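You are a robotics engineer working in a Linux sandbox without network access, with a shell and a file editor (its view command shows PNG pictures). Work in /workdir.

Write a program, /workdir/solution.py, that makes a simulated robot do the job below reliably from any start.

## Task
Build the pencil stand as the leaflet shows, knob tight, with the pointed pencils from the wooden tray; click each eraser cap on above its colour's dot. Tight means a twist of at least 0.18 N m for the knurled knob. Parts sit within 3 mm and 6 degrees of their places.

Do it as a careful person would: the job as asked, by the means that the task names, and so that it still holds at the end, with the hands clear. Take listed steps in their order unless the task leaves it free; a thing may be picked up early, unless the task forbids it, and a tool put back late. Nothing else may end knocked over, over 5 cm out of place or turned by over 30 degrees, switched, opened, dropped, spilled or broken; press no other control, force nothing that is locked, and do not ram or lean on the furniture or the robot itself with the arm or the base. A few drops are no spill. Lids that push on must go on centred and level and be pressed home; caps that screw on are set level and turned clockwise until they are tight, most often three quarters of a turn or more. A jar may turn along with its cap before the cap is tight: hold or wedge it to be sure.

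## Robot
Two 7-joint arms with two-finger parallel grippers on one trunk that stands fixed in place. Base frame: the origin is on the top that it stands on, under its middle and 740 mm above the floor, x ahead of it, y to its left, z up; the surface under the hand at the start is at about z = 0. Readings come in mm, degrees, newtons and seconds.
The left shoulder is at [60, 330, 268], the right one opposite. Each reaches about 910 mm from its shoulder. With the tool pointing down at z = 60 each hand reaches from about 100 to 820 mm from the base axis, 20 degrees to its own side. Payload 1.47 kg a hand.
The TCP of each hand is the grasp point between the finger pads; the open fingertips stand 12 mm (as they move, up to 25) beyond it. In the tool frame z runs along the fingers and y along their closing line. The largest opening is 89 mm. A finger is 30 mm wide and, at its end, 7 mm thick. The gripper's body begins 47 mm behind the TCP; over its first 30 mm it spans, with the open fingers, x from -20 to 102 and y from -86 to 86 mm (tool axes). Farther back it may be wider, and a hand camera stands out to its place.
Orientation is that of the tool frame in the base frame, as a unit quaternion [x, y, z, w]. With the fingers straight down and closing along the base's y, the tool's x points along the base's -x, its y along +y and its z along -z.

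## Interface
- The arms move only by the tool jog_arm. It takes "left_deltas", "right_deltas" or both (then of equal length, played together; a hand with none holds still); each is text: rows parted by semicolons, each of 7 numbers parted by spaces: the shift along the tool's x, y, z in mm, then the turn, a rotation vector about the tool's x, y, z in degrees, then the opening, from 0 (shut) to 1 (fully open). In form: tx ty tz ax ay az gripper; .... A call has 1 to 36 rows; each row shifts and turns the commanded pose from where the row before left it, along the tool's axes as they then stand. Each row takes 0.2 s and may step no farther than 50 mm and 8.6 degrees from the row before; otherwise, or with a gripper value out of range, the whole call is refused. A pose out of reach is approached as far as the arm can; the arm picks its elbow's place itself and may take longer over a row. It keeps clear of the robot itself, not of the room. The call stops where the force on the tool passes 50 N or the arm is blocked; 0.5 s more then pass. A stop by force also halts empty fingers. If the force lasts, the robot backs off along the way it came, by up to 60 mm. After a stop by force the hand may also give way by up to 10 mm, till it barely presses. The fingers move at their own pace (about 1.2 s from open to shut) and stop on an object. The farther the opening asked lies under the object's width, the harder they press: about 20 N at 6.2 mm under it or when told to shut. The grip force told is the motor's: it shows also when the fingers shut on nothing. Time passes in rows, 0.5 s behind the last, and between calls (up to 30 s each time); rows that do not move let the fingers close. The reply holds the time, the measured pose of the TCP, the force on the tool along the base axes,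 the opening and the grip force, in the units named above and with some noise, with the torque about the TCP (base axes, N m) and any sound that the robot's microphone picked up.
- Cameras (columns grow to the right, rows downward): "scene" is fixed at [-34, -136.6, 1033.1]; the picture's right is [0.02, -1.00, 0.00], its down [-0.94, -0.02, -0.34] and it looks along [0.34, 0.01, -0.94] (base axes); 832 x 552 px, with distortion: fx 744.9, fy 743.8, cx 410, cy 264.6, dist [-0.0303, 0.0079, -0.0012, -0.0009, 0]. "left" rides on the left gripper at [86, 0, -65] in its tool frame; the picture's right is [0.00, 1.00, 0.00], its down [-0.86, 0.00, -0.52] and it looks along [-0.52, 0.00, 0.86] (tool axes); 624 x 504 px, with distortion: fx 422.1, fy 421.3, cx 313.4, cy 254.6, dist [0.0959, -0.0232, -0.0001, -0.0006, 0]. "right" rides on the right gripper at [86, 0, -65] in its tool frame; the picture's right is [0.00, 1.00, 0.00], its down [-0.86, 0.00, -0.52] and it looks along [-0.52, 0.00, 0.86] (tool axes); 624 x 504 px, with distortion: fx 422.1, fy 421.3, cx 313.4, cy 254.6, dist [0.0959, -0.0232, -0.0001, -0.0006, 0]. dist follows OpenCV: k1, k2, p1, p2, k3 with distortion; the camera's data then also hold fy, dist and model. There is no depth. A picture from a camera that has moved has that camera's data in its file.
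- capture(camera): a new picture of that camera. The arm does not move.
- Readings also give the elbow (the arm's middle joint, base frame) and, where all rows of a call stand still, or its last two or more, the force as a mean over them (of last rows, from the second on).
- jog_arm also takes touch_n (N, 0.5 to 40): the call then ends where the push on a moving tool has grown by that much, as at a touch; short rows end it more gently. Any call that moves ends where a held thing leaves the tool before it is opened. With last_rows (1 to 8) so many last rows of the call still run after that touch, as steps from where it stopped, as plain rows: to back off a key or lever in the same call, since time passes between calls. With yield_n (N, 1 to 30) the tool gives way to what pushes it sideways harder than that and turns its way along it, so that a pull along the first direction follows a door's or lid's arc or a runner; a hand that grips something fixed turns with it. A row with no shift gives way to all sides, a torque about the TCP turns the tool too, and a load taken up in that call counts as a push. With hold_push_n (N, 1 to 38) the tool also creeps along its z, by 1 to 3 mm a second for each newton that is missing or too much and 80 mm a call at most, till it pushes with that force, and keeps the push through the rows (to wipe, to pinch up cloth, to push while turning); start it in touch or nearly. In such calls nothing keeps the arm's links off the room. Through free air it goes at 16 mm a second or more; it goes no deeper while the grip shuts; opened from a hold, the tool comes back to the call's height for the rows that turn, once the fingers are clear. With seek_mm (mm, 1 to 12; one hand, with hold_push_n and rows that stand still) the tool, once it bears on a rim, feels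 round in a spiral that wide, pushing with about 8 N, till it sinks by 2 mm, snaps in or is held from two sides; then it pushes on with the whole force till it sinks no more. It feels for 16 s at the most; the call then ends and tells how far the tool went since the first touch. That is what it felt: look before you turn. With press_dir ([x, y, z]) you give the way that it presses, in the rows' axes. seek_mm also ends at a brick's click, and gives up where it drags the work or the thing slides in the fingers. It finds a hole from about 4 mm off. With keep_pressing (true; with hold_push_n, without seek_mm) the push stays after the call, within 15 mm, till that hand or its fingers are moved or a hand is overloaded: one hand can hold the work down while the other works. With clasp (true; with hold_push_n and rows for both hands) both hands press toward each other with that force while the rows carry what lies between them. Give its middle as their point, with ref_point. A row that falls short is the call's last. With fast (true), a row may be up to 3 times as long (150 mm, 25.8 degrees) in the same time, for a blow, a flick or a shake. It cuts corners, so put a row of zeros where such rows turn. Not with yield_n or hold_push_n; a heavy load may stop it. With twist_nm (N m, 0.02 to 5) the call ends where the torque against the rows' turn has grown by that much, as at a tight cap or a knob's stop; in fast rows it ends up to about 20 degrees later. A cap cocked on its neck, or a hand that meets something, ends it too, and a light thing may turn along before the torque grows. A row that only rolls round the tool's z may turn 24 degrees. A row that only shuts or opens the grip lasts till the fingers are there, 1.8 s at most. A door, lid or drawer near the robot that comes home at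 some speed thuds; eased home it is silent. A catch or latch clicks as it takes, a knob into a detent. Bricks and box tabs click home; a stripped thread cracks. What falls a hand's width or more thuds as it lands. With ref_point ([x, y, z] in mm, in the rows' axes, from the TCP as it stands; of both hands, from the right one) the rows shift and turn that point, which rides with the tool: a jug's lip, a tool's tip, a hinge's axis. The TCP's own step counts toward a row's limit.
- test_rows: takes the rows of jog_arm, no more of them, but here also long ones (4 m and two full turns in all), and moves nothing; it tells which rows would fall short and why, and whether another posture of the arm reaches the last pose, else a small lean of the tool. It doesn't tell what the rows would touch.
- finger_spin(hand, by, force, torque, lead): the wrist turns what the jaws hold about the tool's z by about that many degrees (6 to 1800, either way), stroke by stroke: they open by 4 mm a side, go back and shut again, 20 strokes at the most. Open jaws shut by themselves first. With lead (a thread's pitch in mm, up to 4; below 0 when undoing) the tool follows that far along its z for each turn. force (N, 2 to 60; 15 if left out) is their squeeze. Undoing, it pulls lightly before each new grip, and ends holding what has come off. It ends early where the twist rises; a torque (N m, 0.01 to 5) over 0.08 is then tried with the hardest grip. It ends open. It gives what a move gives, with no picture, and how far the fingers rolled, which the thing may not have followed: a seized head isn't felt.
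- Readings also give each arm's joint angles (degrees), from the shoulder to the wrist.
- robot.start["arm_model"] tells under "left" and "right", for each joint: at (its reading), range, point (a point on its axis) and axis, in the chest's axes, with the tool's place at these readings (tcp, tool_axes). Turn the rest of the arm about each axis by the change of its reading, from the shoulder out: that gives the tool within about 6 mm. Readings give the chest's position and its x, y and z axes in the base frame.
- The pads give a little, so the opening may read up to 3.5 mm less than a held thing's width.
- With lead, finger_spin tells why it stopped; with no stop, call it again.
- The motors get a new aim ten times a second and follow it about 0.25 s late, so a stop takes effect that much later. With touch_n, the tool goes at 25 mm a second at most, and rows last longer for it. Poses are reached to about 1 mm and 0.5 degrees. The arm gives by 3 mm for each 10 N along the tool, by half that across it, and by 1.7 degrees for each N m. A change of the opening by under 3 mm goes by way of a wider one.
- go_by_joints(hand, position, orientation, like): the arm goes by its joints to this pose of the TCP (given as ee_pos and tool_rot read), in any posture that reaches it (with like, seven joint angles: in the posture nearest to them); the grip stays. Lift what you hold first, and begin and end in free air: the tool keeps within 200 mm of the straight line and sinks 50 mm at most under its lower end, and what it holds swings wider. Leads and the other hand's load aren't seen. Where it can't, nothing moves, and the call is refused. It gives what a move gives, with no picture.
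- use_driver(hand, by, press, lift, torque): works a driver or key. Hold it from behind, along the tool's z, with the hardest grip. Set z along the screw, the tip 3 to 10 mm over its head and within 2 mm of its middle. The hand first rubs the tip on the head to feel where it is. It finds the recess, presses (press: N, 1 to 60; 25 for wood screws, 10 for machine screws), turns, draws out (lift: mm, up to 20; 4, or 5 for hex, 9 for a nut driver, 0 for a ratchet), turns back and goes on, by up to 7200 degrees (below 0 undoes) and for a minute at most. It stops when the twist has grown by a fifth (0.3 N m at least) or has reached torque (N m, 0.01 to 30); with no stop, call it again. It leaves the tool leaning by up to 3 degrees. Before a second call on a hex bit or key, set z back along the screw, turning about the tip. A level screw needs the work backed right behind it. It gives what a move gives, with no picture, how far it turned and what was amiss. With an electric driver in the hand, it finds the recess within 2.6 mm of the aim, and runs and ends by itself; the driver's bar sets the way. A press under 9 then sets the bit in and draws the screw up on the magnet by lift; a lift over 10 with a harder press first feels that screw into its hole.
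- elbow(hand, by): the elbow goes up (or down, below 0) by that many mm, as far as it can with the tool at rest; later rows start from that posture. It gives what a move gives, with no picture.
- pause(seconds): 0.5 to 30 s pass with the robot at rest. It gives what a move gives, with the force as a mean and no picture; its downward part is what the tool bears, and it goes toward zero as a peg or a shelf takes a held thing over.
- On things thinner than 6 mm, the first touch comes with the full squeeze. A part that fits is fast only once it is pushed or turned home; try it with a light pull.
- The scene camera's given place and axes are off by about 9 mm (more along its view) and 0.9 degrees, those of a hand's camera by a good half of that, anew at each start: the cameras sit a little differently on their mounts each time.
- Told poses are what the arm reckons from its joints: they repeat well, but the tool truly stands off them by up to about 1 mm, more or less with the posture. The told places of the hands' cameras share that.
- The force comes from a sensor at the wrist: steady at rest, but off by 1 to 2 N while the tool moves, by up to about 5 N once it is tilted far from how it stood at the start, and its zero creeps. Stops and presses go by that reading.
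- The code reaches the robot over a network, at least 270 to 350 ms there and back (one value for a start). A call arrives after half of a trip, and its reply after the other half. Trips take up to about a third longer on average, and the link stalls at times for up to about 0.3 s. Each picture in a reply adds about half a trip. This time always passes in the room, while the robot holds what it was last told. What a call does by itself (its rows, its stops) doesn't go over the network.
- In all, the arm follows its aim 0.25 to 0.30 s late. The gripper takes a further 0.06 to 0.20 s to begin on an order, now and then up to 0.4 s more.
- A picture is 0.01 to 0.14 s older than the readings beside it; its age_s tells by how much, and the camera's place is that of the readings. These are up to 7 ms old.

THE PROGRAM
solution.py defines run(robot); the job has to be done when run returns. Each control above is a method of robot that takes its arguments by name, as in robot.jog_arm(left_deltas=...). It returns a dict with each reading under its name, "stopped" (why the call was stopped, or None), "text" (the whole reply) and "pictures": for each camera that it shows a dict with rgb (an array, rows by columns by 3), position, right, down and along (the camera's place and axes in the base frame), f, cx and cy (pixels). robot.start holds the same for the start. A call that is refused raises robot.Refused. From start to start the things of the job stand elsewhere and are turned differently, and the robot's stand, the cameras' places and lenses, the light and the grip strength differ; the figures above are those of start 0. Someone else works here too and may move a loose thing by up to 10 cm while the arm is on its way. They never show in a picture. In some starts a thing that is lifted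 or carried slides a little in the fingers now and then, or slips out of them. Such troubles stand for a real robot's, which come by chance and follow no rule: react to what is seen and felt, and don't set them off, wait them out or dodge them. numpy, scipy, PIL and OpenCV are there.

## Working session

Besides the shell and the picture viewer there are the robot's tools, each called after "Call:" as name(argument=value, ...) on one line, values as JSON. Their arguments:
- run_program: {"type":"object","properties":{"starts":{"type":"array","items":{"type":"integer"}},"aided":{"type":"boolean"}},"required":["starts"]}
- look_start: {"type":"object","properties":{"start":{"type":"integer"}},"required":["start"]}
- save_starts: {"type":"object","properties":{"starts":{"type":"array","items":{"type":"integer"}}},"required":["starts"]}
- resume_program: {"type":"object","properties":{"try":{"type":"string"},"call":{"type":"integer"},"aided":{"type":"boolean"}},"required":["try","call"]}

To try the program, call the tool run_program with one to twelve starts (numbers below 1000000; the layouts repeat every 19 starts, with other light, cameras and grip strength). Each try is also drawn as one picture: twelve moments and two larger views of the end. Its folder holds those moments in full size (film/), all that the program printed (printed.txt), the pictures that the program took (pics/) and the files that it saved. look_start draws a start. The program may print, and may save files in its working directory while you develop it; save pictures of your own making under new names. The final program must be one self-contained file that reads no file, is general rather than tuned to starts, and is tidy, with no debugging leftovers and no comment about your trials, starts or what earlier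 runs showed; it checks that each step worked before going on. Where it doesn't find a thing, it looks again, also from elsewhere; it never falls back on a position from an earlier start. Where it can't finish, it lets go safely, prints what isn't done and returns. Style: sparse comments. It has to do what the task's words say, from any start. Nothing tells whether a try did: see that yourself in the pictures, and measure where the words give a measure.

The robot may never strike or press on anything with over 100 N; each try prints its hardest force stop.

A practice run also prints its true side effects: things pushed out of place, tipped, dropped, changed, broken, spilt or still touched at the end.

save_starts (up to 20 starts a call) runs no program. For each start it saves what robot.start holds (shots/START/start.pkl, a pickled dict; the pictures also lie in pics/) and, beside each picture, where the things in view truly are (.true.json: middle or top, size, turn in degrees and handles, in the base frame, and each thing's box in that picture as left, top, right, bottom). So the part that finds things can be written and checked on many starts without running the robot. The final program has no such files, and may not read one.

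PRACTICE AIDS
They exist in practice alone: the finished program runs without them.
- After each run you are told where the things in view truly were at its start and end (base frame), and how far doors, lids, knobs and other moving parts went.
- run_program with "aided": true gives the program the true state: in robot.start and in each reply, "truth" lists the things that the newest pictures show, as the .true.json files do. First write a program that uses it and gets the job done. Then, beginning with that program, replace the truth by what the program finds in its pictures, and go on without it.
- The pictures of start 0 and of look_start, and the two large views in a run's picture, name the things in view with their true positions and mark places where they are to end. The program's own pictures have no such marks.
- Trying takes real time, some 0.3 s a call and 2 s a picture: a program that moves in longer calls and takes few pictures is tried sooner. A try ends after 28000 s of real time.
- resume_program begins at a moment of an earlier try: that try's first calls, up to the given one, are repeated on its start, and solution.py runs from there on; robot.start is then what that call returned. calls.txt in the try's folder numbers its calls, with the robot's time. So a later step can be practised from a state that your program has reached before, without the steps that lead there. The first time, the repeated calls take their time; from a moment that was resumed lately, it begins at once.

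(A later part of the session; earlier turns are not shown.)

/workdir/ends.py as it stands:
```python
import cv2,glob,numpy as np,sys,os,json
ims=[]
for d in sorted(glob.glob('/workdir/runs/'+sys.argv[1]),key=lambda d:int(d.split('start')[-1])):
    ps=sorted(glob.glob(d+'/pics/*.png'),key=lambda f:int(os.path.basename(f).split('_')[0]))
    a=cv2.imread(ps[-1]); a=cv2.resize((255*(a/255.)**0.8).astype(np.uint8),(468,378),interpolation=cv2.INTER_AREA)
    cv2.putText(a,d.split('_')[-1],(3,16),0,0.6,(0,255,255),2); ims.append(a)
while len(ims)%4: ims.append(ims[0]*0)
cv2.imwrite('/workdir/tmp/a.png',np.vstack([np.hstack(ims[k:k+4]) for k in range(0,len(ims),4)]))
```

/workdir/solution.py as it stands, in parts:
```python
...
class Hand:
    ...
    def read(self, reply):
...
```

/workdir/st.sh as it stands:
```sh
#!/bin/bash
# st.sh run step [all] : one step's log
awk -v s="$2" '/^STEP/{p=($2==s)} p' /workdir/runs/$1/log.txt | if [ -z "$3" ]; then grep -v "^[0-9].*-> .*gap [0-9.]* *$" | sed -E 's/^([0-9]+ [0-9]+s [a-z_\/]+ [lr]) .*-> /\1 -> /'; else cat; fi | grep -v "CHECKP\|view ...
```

Call:
run_program(starts=[19039,19041,19042,19043,19044,19045,19046,19047,19049,19050,19051,19052])

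```text
start 19039: the program ran to its end; ended at 1331 s after 643 calls; force stops 0; side effects: none; picture: runs/056_start19039/film.png
truly, at the start (base frame, mm): socket disc middle [199.0, -188.0, 14.0], turned -85.0 degrees; brass spacer middle [268.0, -38.0, 13.0], turned 79.0 degrees; guide disc middle [39.0, -147.0, 13.0], turned 23.0 degrees; top collar middle [429.0, -321.0, 10.0], turned 108.0 degrees; pointed pencil middle [288.0, -534.0, 35.0], turned 160.0 degrees; pointed pencil middle [280.0, -565.0, 35.0], turned -20.0 degrees; pointed pencil middle [258.0, -625.0, 35.0], turned 160.0 degrees; pointed pencil middle [246.0, -655.0, 35.0], turned 160.0 degrees; pointed pencil middle [227.0, -716.0, 34.0], turned -20.0 degrees; pointed pencil middle [212.0, -745.0, 35.0], turned 160.0 degrees; knurled knob middle [364.0, 62.0, 13.0], turned 65.0 degrees; small sign middle [320.0, -44.0, 20.0], turned 57.0 degrees; eraser cap middle [543.0, -145.0, 13.0], turned -70.0 degrees; eraser cap middle [552.0, -91.0, 13.0], turned 89.0 degrees; eraser cap middle [384.0, -242.0, 13.0], turned 93.0 degrees; eraser cap middle [483.0, 64.0, 13.0], turned 98.0 degrees
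truly, at the end (base frame, mm): socket disc middle [270.0, -345.0, 28.0], turned -30.0 degrees; brass spacer middle [270.0, -346.0, 55.0], turned 169.0 degrees; guide disc middle [270.0, -345.0, 81.0], turned -30.0 degrees; top collar middle [270.0, -345.0, 104.0], turned 123.0 degrees; pointed pencil middle [232.0, -322.0, 113.0], turned -75.0 degrees; pointed pencil middle [309.0, -324.0, 113.0], turned -90.0 degrees; pointed pencil middle [271.0, -390.0, 113.0], turned 74.0 degrees; pointed pencil middle [309.0, -368.0, 113.0], turned 88.0 degrees; pointed pencil middle [272.0, -301.0, 113.0], turned -120.0 degrees; pointed pencil middle [233.0, -368.0, 113.0], turned -120.0 degrees; knurled knob middle [270.0, -345.0, 126.0], turned 0.0 degrees; small sign middle [270.0, -345.0, 150.0], turned -90.0 degrees; eraser cap middle [274.0, -392.0, 210.0], turned -89.0 degrees; eraser cap middle [311.0, -370.0, 210.0], turned 89.0 degrees; eraser cap middle [309.0, -326.0, 210.0], turned 91.0 degrees; blunt pencil middle [232.0, -684.0, 35.0], turned -22.0 degrees
undone []

start 19041: the program ran to its end; ended at 1321 s after 628 calls; force stops 0; side effects: none; picture: runs/056_start19041/film.png
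truly, at the start (base frame, mm): socket disc middle [292.0, 375.0, 14.0], turned 177.0 degrees; brass spacer middle [284.0, 282.0, 13.0], turned 16.0 degrees; guide disc middle [71.0, 459.0, 13.0], turned 108.0 degrees; top collar middle [507.0, 497.0, 10.0], turned 122.0 degrees; pointed pencil middle [346.0, -29.0, 35.0], turned 164.0 degrees; pointed pencil middle [340.0, -60.0, 35.0], turned -16.0 degrees; pointed pencil middle [321.0, -121.0, 35.0], turned 164.0 degrees; pointed pencil middle [311.0, -152.0, 35.0], turned 164.0 degrees; pointed pencil middle [295.0, -214.0, 34.0], turned -16.0 degrees; pointed pencil middle [283.0, -243.0, 35.0], turned 164.0 degrees; knurled knob middle [583.0, 420.0, 13.0], turned 160.0 degrees; small sign middle [247.0, 520.0, 20.0], turned 103.0 degrees; eraser cap middle [315.0, 511.0, 13.0], turned 56.0 degrees; eraser cap middle [456.0, 325.0, 13.0], turned 49.0 degrees; eraser cap middle [384.0, 395.0, 13.0], turned -109.0 degrees; eraser cap middle [527.0, 453.0, 13.0], turned -83.0 degrees
truly, at the end (base frame, mm): socket disc middle [270.0, 154.0, 28.0], turned 150.0 degrees; brass spacer middle [270.0, 155.0, 55.0], turned 1.0 degrees; guide disc middle [270.0, 154.0, 81.0], turned -30.0 degrees; top collar middle [270.0, 154.0, 104.0], turned 107.0 degrees; pointed pencil middle [270.0, 109.0, 113.0], turned 60.0 degrees; pointed pencil middle [309.0, 175.0, 113.0], turned 75.0 degrees; pointed pencil middle [269.0, 199.0, 113.0], turned 150.0 degrees; pointed pencil middle [232.0, 178.0, 113.0], turned 104.0 degrees; pointed pencil middle [231.0, 134.0, 113.0], turned 116.0 degrees; pointed pencil middle [309.0, 131.0, 113.0], turned 120.0 degrees; knurled knob middle [270.0, 154.0, 126.0], turned -18.0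 degrees; small sign middle [270.0, 154.0, 150.0], turned -90.0 degrees; eraser cap middle [270.0, 108.0, 210.0], turned 90.0 degrees; eraser cap middle [310.0, 130.0, 210.0], turned 90.0 degrees; eraser cap middle [310.0, 175.0, 210.0], turned -92.0 degrees; eraser cap middle [268.0, 200.0, 210.0], turned -109.0 degrees
undone []

start 19042: the program ran to its end; ended at 1351 s after 633 calls; force stops 0; side effects: none; picture: runs/056_start19042/film.png
truly, at the start (base frame, mm): socket disc middle [288.0, 55.0, 14.0], turned -90.0 degrees; brass spacer middle [175.0, 2.0, 13.0], turned 110.0 degrees; guide disc middle [116.0, 179.0, 13.0], turned 75.0 degrees; top collar middle [474.0, -92.0, 10.0], turned -86.0 degrees; pointed pencil middle [334.0, -254.0, 35.0], turned 176.0 degrees; pointed pencil middle [334.0, -286.0, 35.0], turned -4.0 degrees; pointed pencil middle [329.0, -350.0, 35.0], turned 176.0 degrees; pointed pencil middle [325.0, -382.0, 35.0], turned 176.0 degrees; pointed pencil middle [323.0, -446.0, 34.0], turned -4.0 degrees; pointed pencil middle [317.0, -477.0, 35.0], turned 176.0 degrees; knurled knob middle [569.0, 233.0, 13.0], turned -69.0 degrees; small sign middle [319.0, 308.0, 20.0], turned -177.0 degrees; eraser cap middle [433.0, -54.0, 13.0], turned -128.0 degrees; eraser cap middle [410.0, 194.0, 13.0], turned 162.0 degrees; eraser cap middle [290.0, 155.0, 13.0], turned -177.0 degrees; eraser cap middle [357.0, 187.0, 13.0], turned 48.0 degrees
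truly, at the end (base frame, mm): socket disc middle [320.0, -95.0, 28.0], turned -90.0 degrees; guide disc middle [320.0, -95.0, 81.0], turned 150.0 degrees; top collar middle [320.0, -95.0, 104.0], turned -56.0 degrees; pointed pencil middle [319.0, -50.0, 113.0], turned -62.0 degrees; pointed pencil middle [360.0, -74.0, 113.0], turned -76.0 degrees; pointed pencil middle [356.0, -116.0, 113.0], turned 150.0 degrees; pointed pencil middle [282.0, -72.0, 113.0], turned -61.0 degrees; pointed pencil middle [318.0, -139.0, 113.0], turned 119.0 degrees; pointed pencil middle [282.0, -116.0, 113.0], turned -31.0 degrees; knurled knob middle [320.0, -95.0, 126.0], turned -133.0 degrees; small sign middle [320.0, -95.0, 150.0], turned -90.0 degrees; eraser cap middle [317.0, -139.0, 210.0], turned -90.0 degrees; eraser cap middle [354.0, -115.0, 210.0], turned 91.0 degrees; eraser cap middle [361.0, -75.0, 210.0], turned -90.0 degrees; eraser cap middle [319.0, -50.0, 210.0], turned -90.0 degrees; eraser cap middle [283.0, -70.0, 210.0], turned 91.0 degrees
undone []

start 19043: the program ran to its end; ended at 1365 s after 641 calls; force stops 0; side effects: none; picture: runs/056_start19043/film.png
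truly, at the start (base frame, mm): socket disc middle [147.0, 143.0, 14.0], turned 82.0 degrees; brass spacer middle [265.0, 115.0, 13.0], turned -177.0 degrees; guide disc middle [182.0, 369.0, 13.0], turned 179.0 degrees; top collar middle [568.0, 385.0, 10.0], turned 119.0 degrees; pointed pencil middle [213.0, -168.0, 35.0], turned -150.0 degrees; pointed pencil middle [231.0, -195.0, 35.0], turned 30.0 degrees; pointed pencil middle [262.0, -251.0, 35.0], turned -150.0 degrees; pointed pencil middle [277.0, -279.0, 35.0], turned -150.0 degrees; pointed pencil middle [311.0, -333.0, 34.0], turned 30.0 degrees; pointed pencil middle [323.0, -363.0, 35.0], turned -150.0 degrees; knurled knob middle [421.0, 165.0, 13.0], turned -10.0 degrees; small sign middle [287.0, 315.0, 20.0], turned 146.0 degrees; eraser cap middle [461.0, -130.0, 13.0], turned -139.0 degrees; eraser cap middle [543.0, 262.0, 13.0], turned 47.0 degrees; eraser cap middle [517.0, -146.0, 13.0], turned 23.0 degrees; eraser cap middle [505.0, 3.0, 13.0], turned -134.0 degrees
truly, at the end (base frame, mm): socket disc middle [320.0, 5.0, 28.0], turned 90.0 degrees; brass spacer middle [320.0, 5.0, 55.0], turned 153.0 degrees; guide disc middle [320.0, 5.0, 81.0], turned 90.0 degrees; top collar middle [321.0, 5.0, 104.0], turned 74.0 degrees; pointed pencil middle [281.0, -18.0, 113.0], turned 30.0 degrees; pointed pencil middle [359.0, -19.0, 113.0], turned 165.0 degrees; pointed pencil middle [283.0, 28.0, 113.0], turned 119.0 degrees; pointed pencil middle [320.0, -37.0, 113.0], turned 90.0 degrees; pointed pencil middle [322.0, 49.0, 113.0], turned 0.0 degrees; pointed pencil middle [360.0, 25.0, 113.0], turned 180.0 degrees; knurled knob middle [320.0, 5.0, 126.0], turned -72.0 degrees;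 small sign middle [320.0, 5.0, 150.0], turned 90.0 degrees; eraser cap middle [321.0, -36.0, 210.0], turned -91.0 degrees; eraser cap middle [358.0, -21.0, 210.0], turned 89.0 degrees; eraser cap middle [362.0, 24.0, 210.0], turned 91.0 degrees; eraser cap middle [323.0, 48.0, 210.0], turned -90.0 degrees
undone []

start 19044: the program ran to its end; ended at 1337 s after 640 calls; force stops 0; side effects: none; picture: runs/056_start19044/film.png
truly, at the start (base frame, mm): socket disc middle [223.0, 276.0, 14.0], turned -159.0 degrees; brass spacer middle [484.0, 111.0, 13.0], turned -161.0 degrees; guide disc middle [186.0, 439.0, 13.0], turned 113.0 degrees; top collar middle [351.0, 259.0, 10.0], turned 145.0 degrees; pointed pencil middle [331.0, -44.0, 35.0], turned 174.0 degrees; pointed pencil middle [330.0, -76.0, 35.0], turned -6.0 degrees; pointed pencil middle [323.0, -140.0, 35.0], turned 174.0 degrees; pointed pencil middle [319.0, -171.0, 35.0], turned 174.0 degrees; pointed pencil middle [314.0, -235.0, 34.0], turned -6.0 degrees; pointed pencil middle [307.0, -267.0, 35.0], turned 174.0 degrees; knurled knob middle [396.0, 317.0, 13.0], turned -105.0 degrees; small sign middle [463.0, 494.0, 20.0], turned -28.0 degrees; eraser cap middle [564.0, 329.0, 13.0], turned -105.0 degrees; eraser cap middle [411.0, 426.0, 13.0], turned 162.0 degrees; eraser cap middle [606.0, 331.0, 13.0], turned 29.0 degrees; eraser cap middle [429.0, 25.0, 13.0], turned -73.0 degrees
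truly, at the end (base frame, mm): socket disc middle [320.0, 105.0, 28.0], turned -90.0 degrees; brass spacer middle [320.0, 106.0, 55.0], turned -146.0 degrees; guide disc middle [320.0, 105.0, 81.0], turned 30.0 degrees; top collar middle [320.0, 106.0, 104.0], turned 144.0 degrees; pointed pencil middle [281.0, 85.0, 113.0], turned 59.0 degrees; pointed pencil middle [281.0, 129.0, 113.0], turned 104.0 degrees; pointed pencil middle [321.0, 62.0, 113.0], turned 105.0 degrees; pointed pencil middle [357.0, 85.0, 113.0], turned 104.0 degrees; pointed pencil middle [319.0, 148.0, 113.0], turned -120.0 degrees; pointed pencil middle [358.0, 126.0, 113.0], turned 89.0 degrees; knurled knob middle [320.0, 105.0, 126.0], turned -176.0 degrees; small sign middle [320.0, 105.0, 150.0], turned -90.0 degrees; eraser cap middle [322.0, 64.0, 210.0], turned -69.0 degrees; eraser cap middle [357.0, 86.0, 210.0], turned 90.0 degrees; eraser cap middle [358.0, 124.0, 210.0], turned -92.0 degrees; eraser cap middle [318.0, 146.0, 210.0], turned -90.0 degrees
undone []

start 19045: the program ran to its end; ended at 1292 s after 601 calls; force stops 0; side effects: none; picture: runs/056_start19045/film.png
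truly, at the start (base frame, mm): socket disc middle [123.0, -194.0, 14.0], turned 87.0 degrees; brass spacer middle [408.0, -491.0, 13.0], turned -102.0 degrees; guide disc middle [286.0, 0.0, 13.0], turned 6.0 degrees; top collar middle [202.0, -344.0, 10.0], turned 104.0 degrees; pointed pencil middle [177.0, -449.0, 35.0], turned -166.0 degrees; pointed pencil middle [187.0, -480.0, 35.0], turned 14.0 degrees; pointed pencil middle [202.0, -542.0, 35.0], turned -166.0 degrees; pointed pencil middle [208.0, -573.0, 35.0], turned -166.0 degrees; pointed pencil middle [226.0, -635.0, 34.0], turned 14.0 degrees; pointed pencil middle [229.0, -667.0, 35.0], turned -166.0 degrees; knurled knob middle [396.0, 52.0, 13.0], turned 33.0 degrees; small sign middle [473.0, 146.0, 20.0], turned 148.0 degrees; eraser cap middle [504.0, -408.0, 13.0], turned -84.0 degrees; eraser cap middle [332.0, -186.0, 13.0], turned -162.0 degrees; eraser cap middle [261.0, -144.0, 13.0], turned 177.0 degrees; eraser cap middle [143.0, -25.0, 13.0], turned 94.0 degrees
truly, at the end (base frame, mm): socket disc middle [320.0, -295.0, 28.0], turned 30.0 degrees; guide disc middle [320.0, -295.0, 81.0], turned -30.0 degrees; top collar middle [320.0, -295.0, 104.0], turned 149.0 degrees; pointed pencil middle [281.0, -316.0, 113.0], turned 73.0 degrees; pointed pencil middle [358.0, -316.0, 113.0], turned 103.0 degrees; pointed pencil middle [358.0, -273.0, 113.0], turned -165.0 degrees; pointed pencil middle [318.0, -251.0, 113.0], turned -121.0 degrees; pointed pencil middle [320.0, -338.0, 113.0], turned 90.0 degrees; pointed pencil middle [283.0, -271.0, 113.0], turned 119.0 degrees; knurled knob middle [320.0, -295.0, 126.0], turned -24.0 degrees; small sign middle [320.0, -295.0, 150.0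], turned -91.0 degrees; eraser cap middle [321.0, -336.0, 210.0], turned -89.0 degrees; eraser cap middle [357.0, -315.0, 210.0], turned 91.0 degrees; eraser cap middle [357.0, -272.0, 210.0], turned 90.0 degrees; eraser cap middle [316.0, -251.0, 210.0], turned 89.0 degrees; eraser cap middle [283.0, -270.0, 210.0], turned -90.0 degrees
undone []

start 19046: the program ran to its end; ended at 1365 s after 644 calls; force stops 0; side effects: none; picture: runs/056_start19046/film.png
truly, at the start (base frame, mm): socket disc middle [295.0, 56.0, 14.0], turned -88.0 degrees; brass spacer middle [180.0, -89.0, 13.0], turned 112.0 degrees; guide disc middle [292.0, 259.0, 13.0], turned -96.0 degrees; top collar middle [628.0, 189.0, 10.0], turned -173.0 degrees; pointed pencil middle [272.0, -250.0, 35.0], turned 171.0 degrees; pointed pencil middle [270.0, -282.0, 35.0], turned -9.0 degrees; pointed pencil middle [260.0, -345.0, 35.0], turned 171.0 degrees; pointed pencil middle [254.0, -376.0, 35.0], turned 171.0 degrees; pointed pencil middle [246.0, -440.0, 34.0], turned -9.0 degrees; pointed pencil middle [238.0, -471.0, 35.0], turned 171.0 degrees; knurled knob middle [486.0, -133.0, 13.0], turned -154.0 degrees; small sign middle [132.0, 189.0, 20.0], turned 68.0 degrees; eraser cap middle [546.0, 181.0, 13.0], turned 109.0 degrees; eraser cap middle [413.0, 139.0, 13.0], turned -155.0 degrees; eraser cap middle [528.0, 287.0, 13.0], turned -127.0 degrees; eraser cap middle [436.0, -10.0, 13.0], turned 24.0 degrees
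truly, at the end (base frame, mm): socket disc middle [320.0, -95.0, 28.0], turned -90.0 degrees; guide disc middle [320.0, -95.0, 81.0], turned -150.0 degrees; top collar middle [320.0, -95.0, 104.0], turned 23.0 degrees; pointed pencil middle [321.0, -140.0, 113.0], turned 120.0 degrees; pointed pencil middle [283.0, -118.0, 113.0], turned -29.0 degrees; pointed pencil middle [282.0, -74.0, 113.0], turned -60.0 degrees; pointed pencil middle [359.0, -118.0, 113.0], turned 150.0 degrees; pointed pencil middle [319.0, -50.0, 113.0], turned -76.0 degrees; pointed pencil middle [357.0, -72.0, 113.0], turned -75.0 degrees; knurled knob middle [320.0, -95.0, 126.0], turned -168.0 degrees; small sign middle [320.0, -95.0, 150.0], turned 91.0 degrees; eraser cap middle [323.0, -142.0, 210.0], turned 89.0 degrees; eraser cap middle [361.0, -119.0, 210.0], turned 92.0 degrees; eraser cap middle [356.0, -70.0, 210.0], turned -92.0 degrees; eraser cap middle [319.0, -49.0, 210.0], turned 88.0 degrees; eraser cap middle [282.0, -75.0, 210.0], turned 89.0 degrees
undone []

start 19047: the program ran to its end; ended at 1322 s after 640 calls; force stops 0; side effects: none; picture: runs/056_start19047/film.png
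truly, at the start (base frame, mm): socket disc middle [292.0, 362.0, 14.0], turned -93.0 degrees; brass spacer middle [450.0, 249.0, 13.0], turned 111.0 degrees; guide disc middle [79.0, 503.0, 13.0], turned 34.0 degrees; top collar middle [442.0, 170.0, 10.0], turned -15.0 degrees; pointed pencil middle [289.0, 28.0, 35.0], turned 169.0 degrees; pointed pencil middle [285.0, -4.0, 35.0], turned -11.0 degrees; pointed pencil middle [272.0, -67.0, 35.0], turned 169.0 degrees; pointed pencil middle [265.0, -98.0, 35.0], turned 169.0 degrees; pointed pencil middle [255.0, -161.0, 34.0], turned -11.0 degrees; pointed pencil middle [245.0, -192.0, 35.0], turned 169.0 degrees; knurled knob middle [313.0, 469.0, 13.0], turned 46.0 degrees; small sign middle [566.0, 449.0, 20.0], turned 154.0 degrees; eraser cap middle [361.0, 513.0, 13.0], turned 126.0 degrees; eraser cap middle [415.0, 404.0, 13.0], turned 168.0 degrees; eraser cap middle [560.0, 504.0, 13.0], turned 103.0 degrees; eraser cap middle [454.0, 600.0, 13.0], turned 10.0 degrees
truly, at the end (base frame, mm): socket disc middle [320.0, 205.0, 28.0], turned -90.0 degrees; guide disc middle [320.0, 205.0, 81.0], turned -90.0 degrees; top collar middle [320.0, 205.0, 104.0], turned -15.0 degrees; pointed pencil middle [360.0, 227.0, 113.0], turned 164.0 degrees; pointed pencil middle [320.0, 160.0, 113.0], turned 74.0 degrees; pointed pencil middle [321.0, 249.0, 113.0], turned 164.0 degrees; pointed pencil middle [283.0, 227.0, 113.0], turned 119.0 degrees; pointed pencil middle [360.0, 182.0, 113.0], turned 148.0 degrees; pointed pencil middle [281.0, 185.0, 113.0], turned 120.0 degrees; knurled knob middle [320.0, 205.0, 126.0], turned -33.0 degrees; small sign middle [320.0, 205.0, 150.0], turned 90.0 degrees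; eraser cap middle [321.0, 158.0, 210.0], turned 62.0 degrees; eraser cap middle [362.0, 181.0, 210.0], turned 118.0 degrees; eraser cap middle [363.0, 226.0, 210.0], turned 89.0 degrees; eraser cap middle [323.0, 249.0, 210.0], turned -89.0 degrees; eraser cap middle [284.0, 227.0, 210.0], turned 89.0 degrees
undone []

start 19049: the program ran to its end; ended at 1415 s after 678 calls; force stops 0; side effects: none; picture: runs/056_start19049/film.png
truly, at the start (base frame, mm): socket disc middle [217.0, 369.0, 14.0], turned -9.0 degrees; brass spacer middle [466.0, 614.0, 13.0], turned 3.0 degrees; guide disc middle [62.0, 539.0, 13.0], turned -82.0 degrees; top collar middle [595.0, 447.0, 10.0], turned 132.0 degrees; pointed pencil middle [335.0, 46.0, 35.0], turned 170.0 degrees; pointed pencil middle [331.0, 14.0, 35.0], turned -10.0 degrees; pointed pencil middle [319.0, -49.0, 35.0], turned 170.0 degrees; pointed pencil middle [312.0, -80.0, 35.0], turned 170.0 degrees; pointed pencil middle [303.0, -143.0, 34.0], turned -10.0 degrees; pointed pencil middle [293.0, -174.0, 35.0], turned 170.0 degrees; knurled knob middle [551.0, 533.0, 13.0], turned 98.0 degrees; small sign middle [408.0, 172.0, 20.0], turned 170.0 degrees; eraser cap middle [490.0, 414.0, 13.0], turned 79.0 degrees; eraser cap middle [466.0, 547.0, 13.0], turned -173.0 degrees; eraser cap middle [307.0, 452.0, 13.0], turned 56.0 degrees; eraser cap middle [309.0, 501.0, 13.0], turned -34.0 degrees
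truly, at the end (base frame, mm): guide disc middle [270.0, 205.0, 81.0], turned 150.0 degrees; pointed pencil middle [270.0, 162.0, 113.0], turned 120.0 degrees; pointed pencil middle [271.0, 248.0, 113.0], turned 148.0 degrees; pointed pencil middle [233.0, 182.0, 113.0], turned 119.0 degrees; pointed pencil middle [232.0, 226.0, 113.0], turned 118.0 degrees; pointed pencil middle [307.0, 184.0, 113.0], turned 151.0 degrees; knurled knob middle [270.0, 205.0, 126.0], turned 16.0 degrees; small sign middle [270.0, 205.0, 150.0], turned -90.0 degrees; eraser cap middle [268.0, 163.0, 210.0], turned -87.0 degrees; eraser cap middle [304.0, 186.0, 210.0], turned 92.0 degrees; eraser cap middle [305.0, 226.0, 210.0], turned 91.0 degrees; eraser cap middle [271.0, 247.0, 210.0], turned -89.0 degrees; eraser cap middle [233.0, 225.0, 210.0], turned -89.0 degrees; eraser cap middle [234.0, 181.0, 210.0], turned 94.0 degrees; knurled nut middle [100.0, -700.0, 143.0], turned -90.0 degrees; knurled nut middle [100.0, -780.0, 143.0], turned -90.0 degrees
undone []

start 19050: the program ran to its end; ended at 1255 s after 622 calls; force stops 0; side effects: none; picture: runs/056_start19050/film.png
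truly, at the start (base frame, mm): socket disc middle [219.0, 372.0, 14.0], turned 177.0 degrees; brass spacer middle [652.0, 489.0, 13.0], turned 151.0 degrees; guide disc middle [285.0, 510.0, 13.0], turned -90.0 degrees; top collar middle [441.0, 232.0, 10.0], turned 16.0 degrees; pointed pencil middle [289.0, 34.0, 35.0], turned 153.0 degrees; pointed pencil middle [276.0, 5.0, 35.0], turned -27.0 degrees; pointed pencil middle [247.0, -52.0, 35.0], turned 153.0 degrees; pointed pencil middle [231.0, -80.0, 35.0], turned 153.0 degrees; pointed pencil middle [204.0, -138.0, 34.0], turned -27.0 degrees; pointed pencil middle [186.0, -165.0, 35.0], turned 153.0 degrees; knurled knob middle [483.0, 163.0, 13.0], turned 124.0 degrees; small sign middle [116.0, 509.0, 20.0], turned -152.0 degrees; eraser cap middle [422.0, 418.0, 13.0], turned -118.0 degrees; eraser cap middle [510.0, 590.0, 13.0], turned -162.0 degrees; eraser cap middle [348.0, 328.0, 13.0], turned -164.0 degrees; eraser cap middle [168.0, 481.0, 13.0], turned 37.0 degrees
truly, at the end (base frame, mm): socket disc middle [320.0, 205.0, 28.0], turned 150.0 degrees; guide disc middle [320.0, 205.0, 81.0], turned 150.0 degrees; top collar middle [319.0, 205.0, 104.0], turned 5.0 degrees; pointed pencil middle [319.0, 161.0, 113.0], turned 75.0 degrees; pointed pencil middle [282.0, 182.0, 113.0], turned 60.0 degrees; pointed pencil middle [357.0, 184.0, 113.0], turned 75.0 degrees; pointed pencil middle [319.0, 248.0, 113.0], turned 165.0 degrees; pointed pencil middle [281.0, 228.0, 113.0], turned 119.0 degrees; pointed pencil middle [359.0, 226.0, 113.0], turned 134.0 degrees; knurled knob middle [320.0, 205.0, 126.0], turned 96.0 degrees; small sign middle [320.0, 205.0, 150.0], turned 91.0 degrees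; eraser cap middle [318.0, 161.0, 210.0], turned -91.0 degrees; eraser cap middle [356.0, 185.0, 210.0], turned 91.0 degrees; eraser cap middle [360.0, 225.0, 210.0], turned 90.0 degrees; eraser cap middle [318.0, 247.0, 210.0], turned -90.0 degrees; eraser cap middle [279.0, 230.0, 210.0], turned -91.0 degrees
undone []

start 19051: the program ran to its end; ended at 1274 s after 630 calls; force stops 0; side effects: none; picture: runs/056_start19051/film.png
truly, at the start (base frame, mm): socket disc middle [203.0, 314.0, 14.0], turned -97.0 degrees; brass spacer middle [407.0, 118.0, 13.0], turned 125.0 degrees; guide disc middle [227.0, 495.0, 13.0], turned -98.0 degrees; top collar middle [345.0, 410.0, 10.0], turned 90.0 degrees; pointed pencil middle [213.0, 0.0, 35.0], turned -175.0 degrees; pointed pencil middle [217.0, -32.0, 35.0], turned 5.0 degrees; pointed pencil middle [222.0, -95.0, 35.0], turned -175.0 degrees; pointed pencil middle [223.0, -127.0, 35.0], turned -175.0 degrees; pointed pencil middle [231.0, -191.0, 34.0], turned 5.0 degrees; pointed pencil middle [229.0, -223.0, 35.0], turned -175.0 degrees; knurled knob middle [346.0, 17.0, 13.0], turned -89.0 degrees; small sign middle [340.0, 343.0, 20.0], turned 157.0 degrees; eraser cap middle [379.0, 495.0, 13.0], turned 50.0 degrees; eraser cap middle [317.0, 454.0, 13.0], turned -131.0 degrees; eraser cap middle [565.0, 428.0, 13.0], turned 126.0 degrees; eraser cap middle [403.0, 536.0, 13.0], turned 65.0 degrees
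truly, at the end (base frame, mm): socket disc middle [270.0, 155.0, 28.0], turned -30.0 degrees; brass spacer middle [270.0, 155.0, 55.0], turned 139.0 degrees; guide disc middle [270.0, 155.0, 81.0], turned 150.0 degrees; top collar middle [270.0, 155.0, 104.0], turned 90.0 degrees; pointed pencil middle [306.0, 132.0, 113.0], turned 135.0 degrees; pointed pencil middle [231.0, 178.0, 113.0], turned 119.0 degrees; pointed pencil middle [307.0, 176.0, 113.0], turned 153.0 degrees; pointed pencil middle [270.0, 200.0, 113.0], turned 149.0 degrees; pointed pencil middle [232.0, 132.0, 113.0], turned 119.0 degrees; pointed pencil middle [271.0, 110.0, 113.0], turned 120.0 degrees; knurled knob middle [270.0, 155.0, 126.0], turned -105.0 degrees; small sign middle [270.0, 155.0, 150.0], turned 90.0 degrees; eraser cap middle [272.0, 108.0, 210.0], turned 91.0 degrees; eraser cap middle [304.0, 131.0, 210.0], turned -89.0 degrees; eraser cap middle [305.0, 175.0, 210.0], turned 91.0 degrees; eraser cap middle [269.0, 200.0, 210.0], turned 90.0 degrees
undone []

start 19052: the program ran to its end; ended at 1214 s after 599 calls; force stops 0; side effects: none; picture: runs/056_start19052/film.png
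truly, at the start (base frame, mm): socket disc middle [330.0, 459.0, 14.0], turned -97.0 degrees; brass spacer middle [387.0, 575.0, 13.0], turned -91.0 degrees; guide disc middle [282.0, 607.0, 13.0], turned -87.0 degrees; top collar middle [444.0, 368.0, 10.0], turned 40.0 degrees; pointed pencil middle [202.0, 142.0, 35.0], turned -176.0 degrees; pointed pencil middle [206.0, 111.0, 35.0], turned 4.0 degrees; pointed pencil middle [210.0, 47.0, 35.0], turned -176.0 degrees; pointed pencil middle [211.0, 15.0, 35.0], turned -176.0 degrees; pointed pencil middle [217.0, -49.0, 34.0], turned 4.0 degrees; pointed pencil middle [215.0, -81.0, 35.0], turned -176.0 degrees; knurled knob middle [465.0, 742.0, 13.0], turned -110.0 degrees; small sign middle [588.0, 611.0, 20.0], turned 24.0 degrees; eraser cap middle [164.0, 503.0, 13.0], turned -49.0 degrees; eraser cap middle [428.0, 500.0, 13.0], turned -99.0 degrees; eraser cap middle [388.0, 631.0, 13.0], turned 19.0 degrees; eraser cap middle [534.0, 486.0, 13.0], turned -159.0 degrees
truly, at the end (base frame, mm): socket disc middle [320.0, 305.0, 28.0], turned -90.0 degrees; guide disc middle [320.0, 305.0, 81.0], turned -150.0 degrees; top collar middle [321.0, 305.0, 104.0], turned 10.0 degrees; pointed pencil middle [320.0, 262.0, 113.0], turned 89.0 degrees; pointed pencil middle [357.0, 327.0, 113.0], turned 103.0 degrees; pointed pencil middle [319.0, 348.0, 113.0], turned 105.0 degrees; pointed pencil middle [282.0, 328.0, 113.0], turned 90.0 degrees; pointed pencil middle [284.0, 282.0, 113.0], turned 164.0 degrees; pointed pencil middle [359.0, 281.0, 113.0], turned 163.0 degrees; knurled knob middle [320.0, 305.0, 126.0], turned -173.0 degrees; small sign middle [320.0, 305.0, 150.0], turned -90.0 degrees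; eraser cap middle [321.0, 264.0, 210.0], turned -90.0 degrees; eraser cap middle [360.0, 280.0, 210.0], turned -88.0 degrees; eraser cap middle [355.0, 328.0, 210.0], turned -90.0 degrees; eraser cap middle [318.0, 347.0, 210.0], turned 90.0 degrees; eraser cap middle [282.0, 329.0, 210.0], turned 90.0 degrees
undone []
```

```bash
cd /workdir; python3 sm.py '056*' | sed 's/\[1[4-9]: topx2\] //g'; python3 ends.py '056*'; ./final.sh; wc solution.py; cp solution.py final_v3.py; md5sum solution.py; cat final.sh; grep -n "#" solution.py
```

```text
056_start19039 ['1331'] [1: inspectx4 grippedx2] [10: sunkx3] [14: topx2 inspectx2] => FINISHED real 1701 cpu 118 
056_start19041 ['1320'] [10: sunkx5] [12: sunkx3] => FINISHED real 1762 cpu 136 
056_start19042 ['1350'] [9: topx2] [12: topx2] => FINISHED real 1745 cpu 113 
056_start19043 ['1365'] [3: PUT_DOWN inspectx2 grippedx2] [12: topx2] => FINISHED real 1694 cpu 115 
056_start19044 ['1336'] [3: inspectx4 grippedx2] [8: sunkx3 topx2] [9: sunkx3] [10: sunkx3] [19: topx2 checkx2] => FINISHED real 1729 cpu 112 
056_start19045 ['1292'] [10: sunkx3] => FINISHED real 1684 cpu 107 
056_start19046 ['1364'] [3: loweredx3] [12: sunkx3] => FINISHED real 1707 cpu 106 
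056_start19047 ['1322'] [7: PUT_DOWN inspectx2 grippedx2] [12: topx2] [13: sunkx4] [14: topx2 checkx2] [16: topx2 checkx2] => FINISHED real 1714 cpu 113 
056_start19049 ['1414'] [8: topx2] [9: sunkx3] [11: PUT_DOWN PUT_DOWN grippedx3 sunkx6 topx2] [13: surveyx1 sunkx3] [14: topx3 checkx2] [15: topx2 checkx2] => FINISHED real 1907 cpu 117 
056_start19050 ['1255'] [3: inspectx4 grippedx2] [9: sunkx3] [10: sunkx3] [19: topx2 inspectx2] => FINISHED real 1647 cpu 120 
056_start19051 ['1274'] [1: inspectx4 grippedx2] => FINISHED real 1644 cpu 112 
056_start19052 ['1214'] [13: surveyx2] => FINISHED real 1596 cpu 114 
1919 solution.py
18b6d827ed1f106445f43b374b90d395  solution.py
 1919 11565 96757 solution.py
18b6d827ed1f106445f43b374b90d395  solution.py
#!/bin/bash
cd /workdir
cat src/[a-z]_*.py | grep -vE '^\s*(note|truth)\(' > solution.py
python3 -m py_compile solution.py && ! grep -nE '\b(note|truth)\b' solution.py; wc -l solution.py; md5sum solution.py
112:# ---------------------------------------------------------------- kinematics
261:# ---------------------------------------------------------------- moving
356:            # As ways fail, short hops are preferred more and more.
458:# ---------------------------------------------------------------- seeing
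460:# The ranges of hue, saturation and brightness, the last relative to the table's.
739:# ---------------------------------------------------------------- the kit
965:# ---------------------------------------------------------------- the work cell
1322:# ---------------------------------------------------------------- taking parts
1337:            # Across its wedge's edges a cap can also be held higher up, clear of the peg board.
1633:# ---------------------------------------------------------------- the job
1776:                # The fingers must stay above the collar, or they drag the guide disc round with it.
1847:            # A nearly level look doesn't tell how far off the eraser is.
```

View /workdir/tmp/a.png

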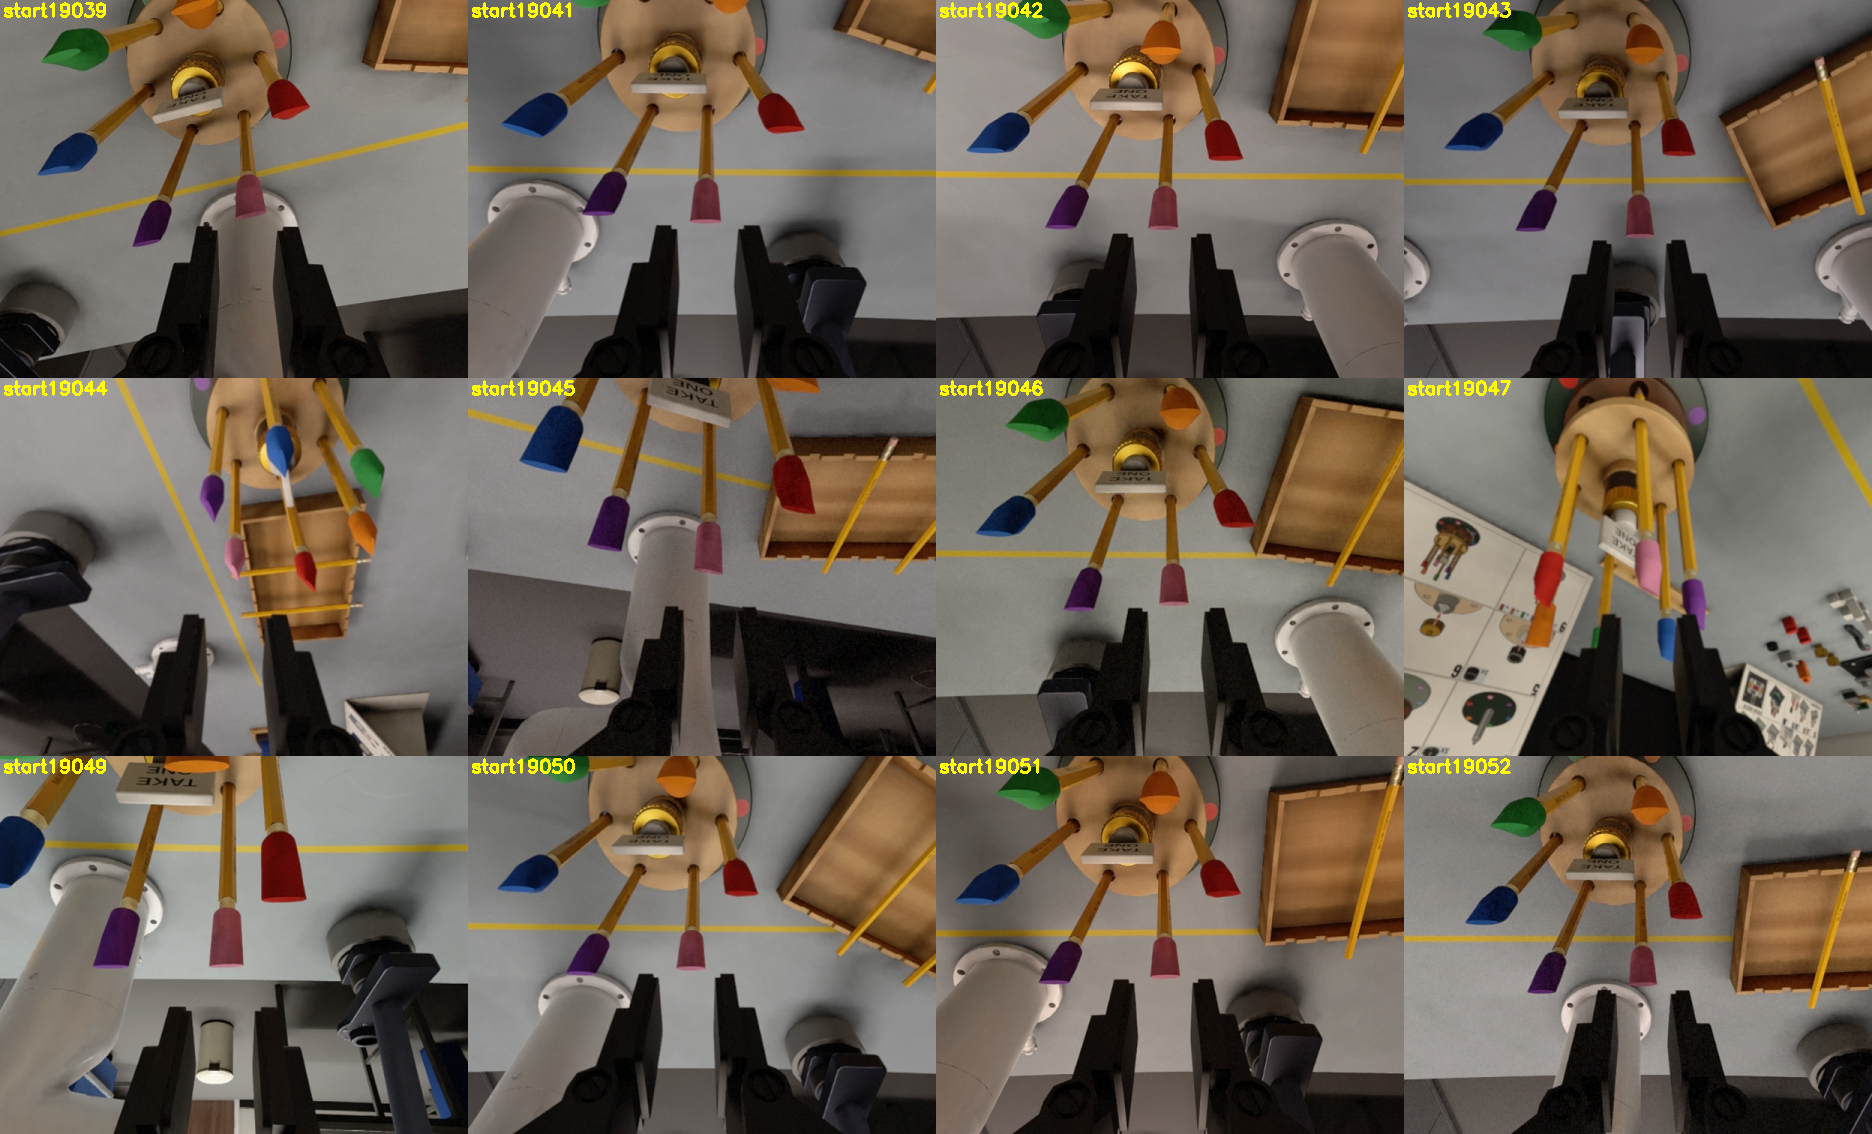

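```bash
cd /workdir && ./st.sh 056_start19044 3 | cut -c1-150 | head -24; ./st.sh 056_start19051 1 | cut -c1-150| head -24; python3 - <<'E'
import ast,collections
t=ast.parse(open('/workdir/solution.py').read())
loads=collections.Counter()
for n in ast.walk(t):
    if isinstance(n,ast.Name) and isinstance(n.ctx,ast.Load): loads[n.id]+=1
    if isinstance(n,ast.Attribute) and isinstance(n.ctx,ast.Load): loads[n.attr]+=1
for n in ast.walk(t):
    if isinstance(n,(ast.FunctionDef,ast.ClassDef)) and not loads[n.name] and not n.name.startswith('__'): print('unused def',n.name)
    if isinstance(n,ast.Attribute) and isinstance(n.ctx,ast.Store) and not loads[n.attr]: print('unused attr',n.attr)
    if isinstance(n,ast.FunctionDef):
        l={m.id for m in ast.walk(n) if isinstance(m,ast.Name) and isinstance(m.ctx,ast.Load)}
        s={m.id for m in ast.walk(n) if isinstance(m,ast.Name) and isinstance(m.ctx,ast.Store)}|{a.arg for a in n.args.args}
        u=s-l-{'_','self','cls'}
        if u: print('unused local',n.name,u)
for n in t.body:
    if isinstance(n,ast.Assign):
        for m in ast.walk(n):
            if isinstance(m,ast.Name) and isinstance(m.ctx,ast.Store) and not loads[m.id]: print('unused global',m.id)
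print(max(len(l) for l in open('/workdir/solution.py')))
E
```

```text
STEP 3 guide disc real 499 cpu 60
 # sight guide disc 1 0.78 (([186.07, 438.98, 0. ]), 0.0)
 # refined guide disc [186.41 438.31 12.58] 52.66 0.0 0.92
 # plan ('left', 'Seat', 17.0)
 # refined guide disc [186.4 438.79 12.63] 52.62 0.0 0.88
 # gripped 0.0 34 [0.14 0.21 0.49]
 # sight guide disc 1 0.01 (([190.92, 429.73, 0. ]), 0.0)
 # sight guide disc 1 0.02 (([199.88, 448.53, 0. ]), 0.0)
 # spot guide disc 1 0.96 (([172.17, 515.62, 13. ]), 0.0)
 # sight guide disc 1 0.81 (([171.79, 514. , 0. ]), 0.0)
 # refined guide disc [171.19 514.74 12.33] 52.4 0.0 0.93
 # plan ('left', 'Seat', 12.7)
 # refined guide disc [171.33 514.65 12.57] 52.42 0.0 0.88
 # gripped 33.9 34 [-0.23 0.19 0.85]
 # in hand [0.04 -0.21 -0.59] shift 0.43 support 0.59 33.9
 # in hand [-0.06 -0.13 -0.63] shift 0.48 support 0.64 33.9
160 316s lower/slide l -> [320.3, 105.0, 109.9] F [0.3, -0.6, -1.1] Tz -0.03 gap 33.9 stopped in row 22 (left hand): TOUCH
 # lowered [0. 0. 0.] [-0.06 0.2 -0.63] False False
 # check guide disc [-0.41 -0.1 -0.42] 0.1 support 0.71 colour 1.0
STEP 1 socket disc real 338 cpu 52
 # sight socket disc 1 0.65 (([202.9 , 314.71, 0. ]), 0.0)
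 # propped [202.94 314.11 13.78] 0.28 0.96
 # refined socket disc [202.83 313.92 13.51] 22.63 0.0 0.97
 # plan ('left', 'Seat', 3.2)
 # refined socket disc [202.85 314.11 13.74] 22.68 0.0 0.83
 # gripped 0.0 34 [0.25 0.27 -0.5 ]
 # sight socket disc 1 0.08 (([192.63, 308.94, 0. ]), 0.0)
 # sight socket disc 1 0.05 (([190.13, 310.33, 0. ]), 8.537736462515939e-07)
 # spot socket disc 1 0.68 (([237.89, 370.73, 14. ]), 0.0)
 # sight socket disc 1 0.66 (([238.12, 370.95, 0. ]), 8.537736462515939e-07)
 # propped [238.29 370.21 14.1 ] 0.26 0.92
 # refined socket disc [238.1 370.32 13.87] 22.18 0.0 0.91
 # plan ('right', 'Seat', 6.6)
 # refined socket disc [237.94 369.78 14.27] 22.08 0.0 0.78
 # gripped 34.0 34 [0.18 -0.12 -0.64]
 # in hand [0.04 0.67 0.1 ] shift 0.65 support 0.68 34.0
 # in hand [0.11 0.61 0.11] shift 0.62 support 0.72 34.0
119 244s lower/slide r -> [273.5, 156.9, 57.8] F [-0.7, -0.6, 0.4] Tz 0.06 gap 34.0 stopped in row 4 (right hand): TOUCH
 # lowered [0. 0. 0.] [0.16 0.09 0.09] False False
 # check socket disc [0.09 -0.5 -0.74] -0.18 support 0.58 colour 0.99
unused local find_leaflet {'score'}
unused def run
unused local poses {'hand'}
134
```

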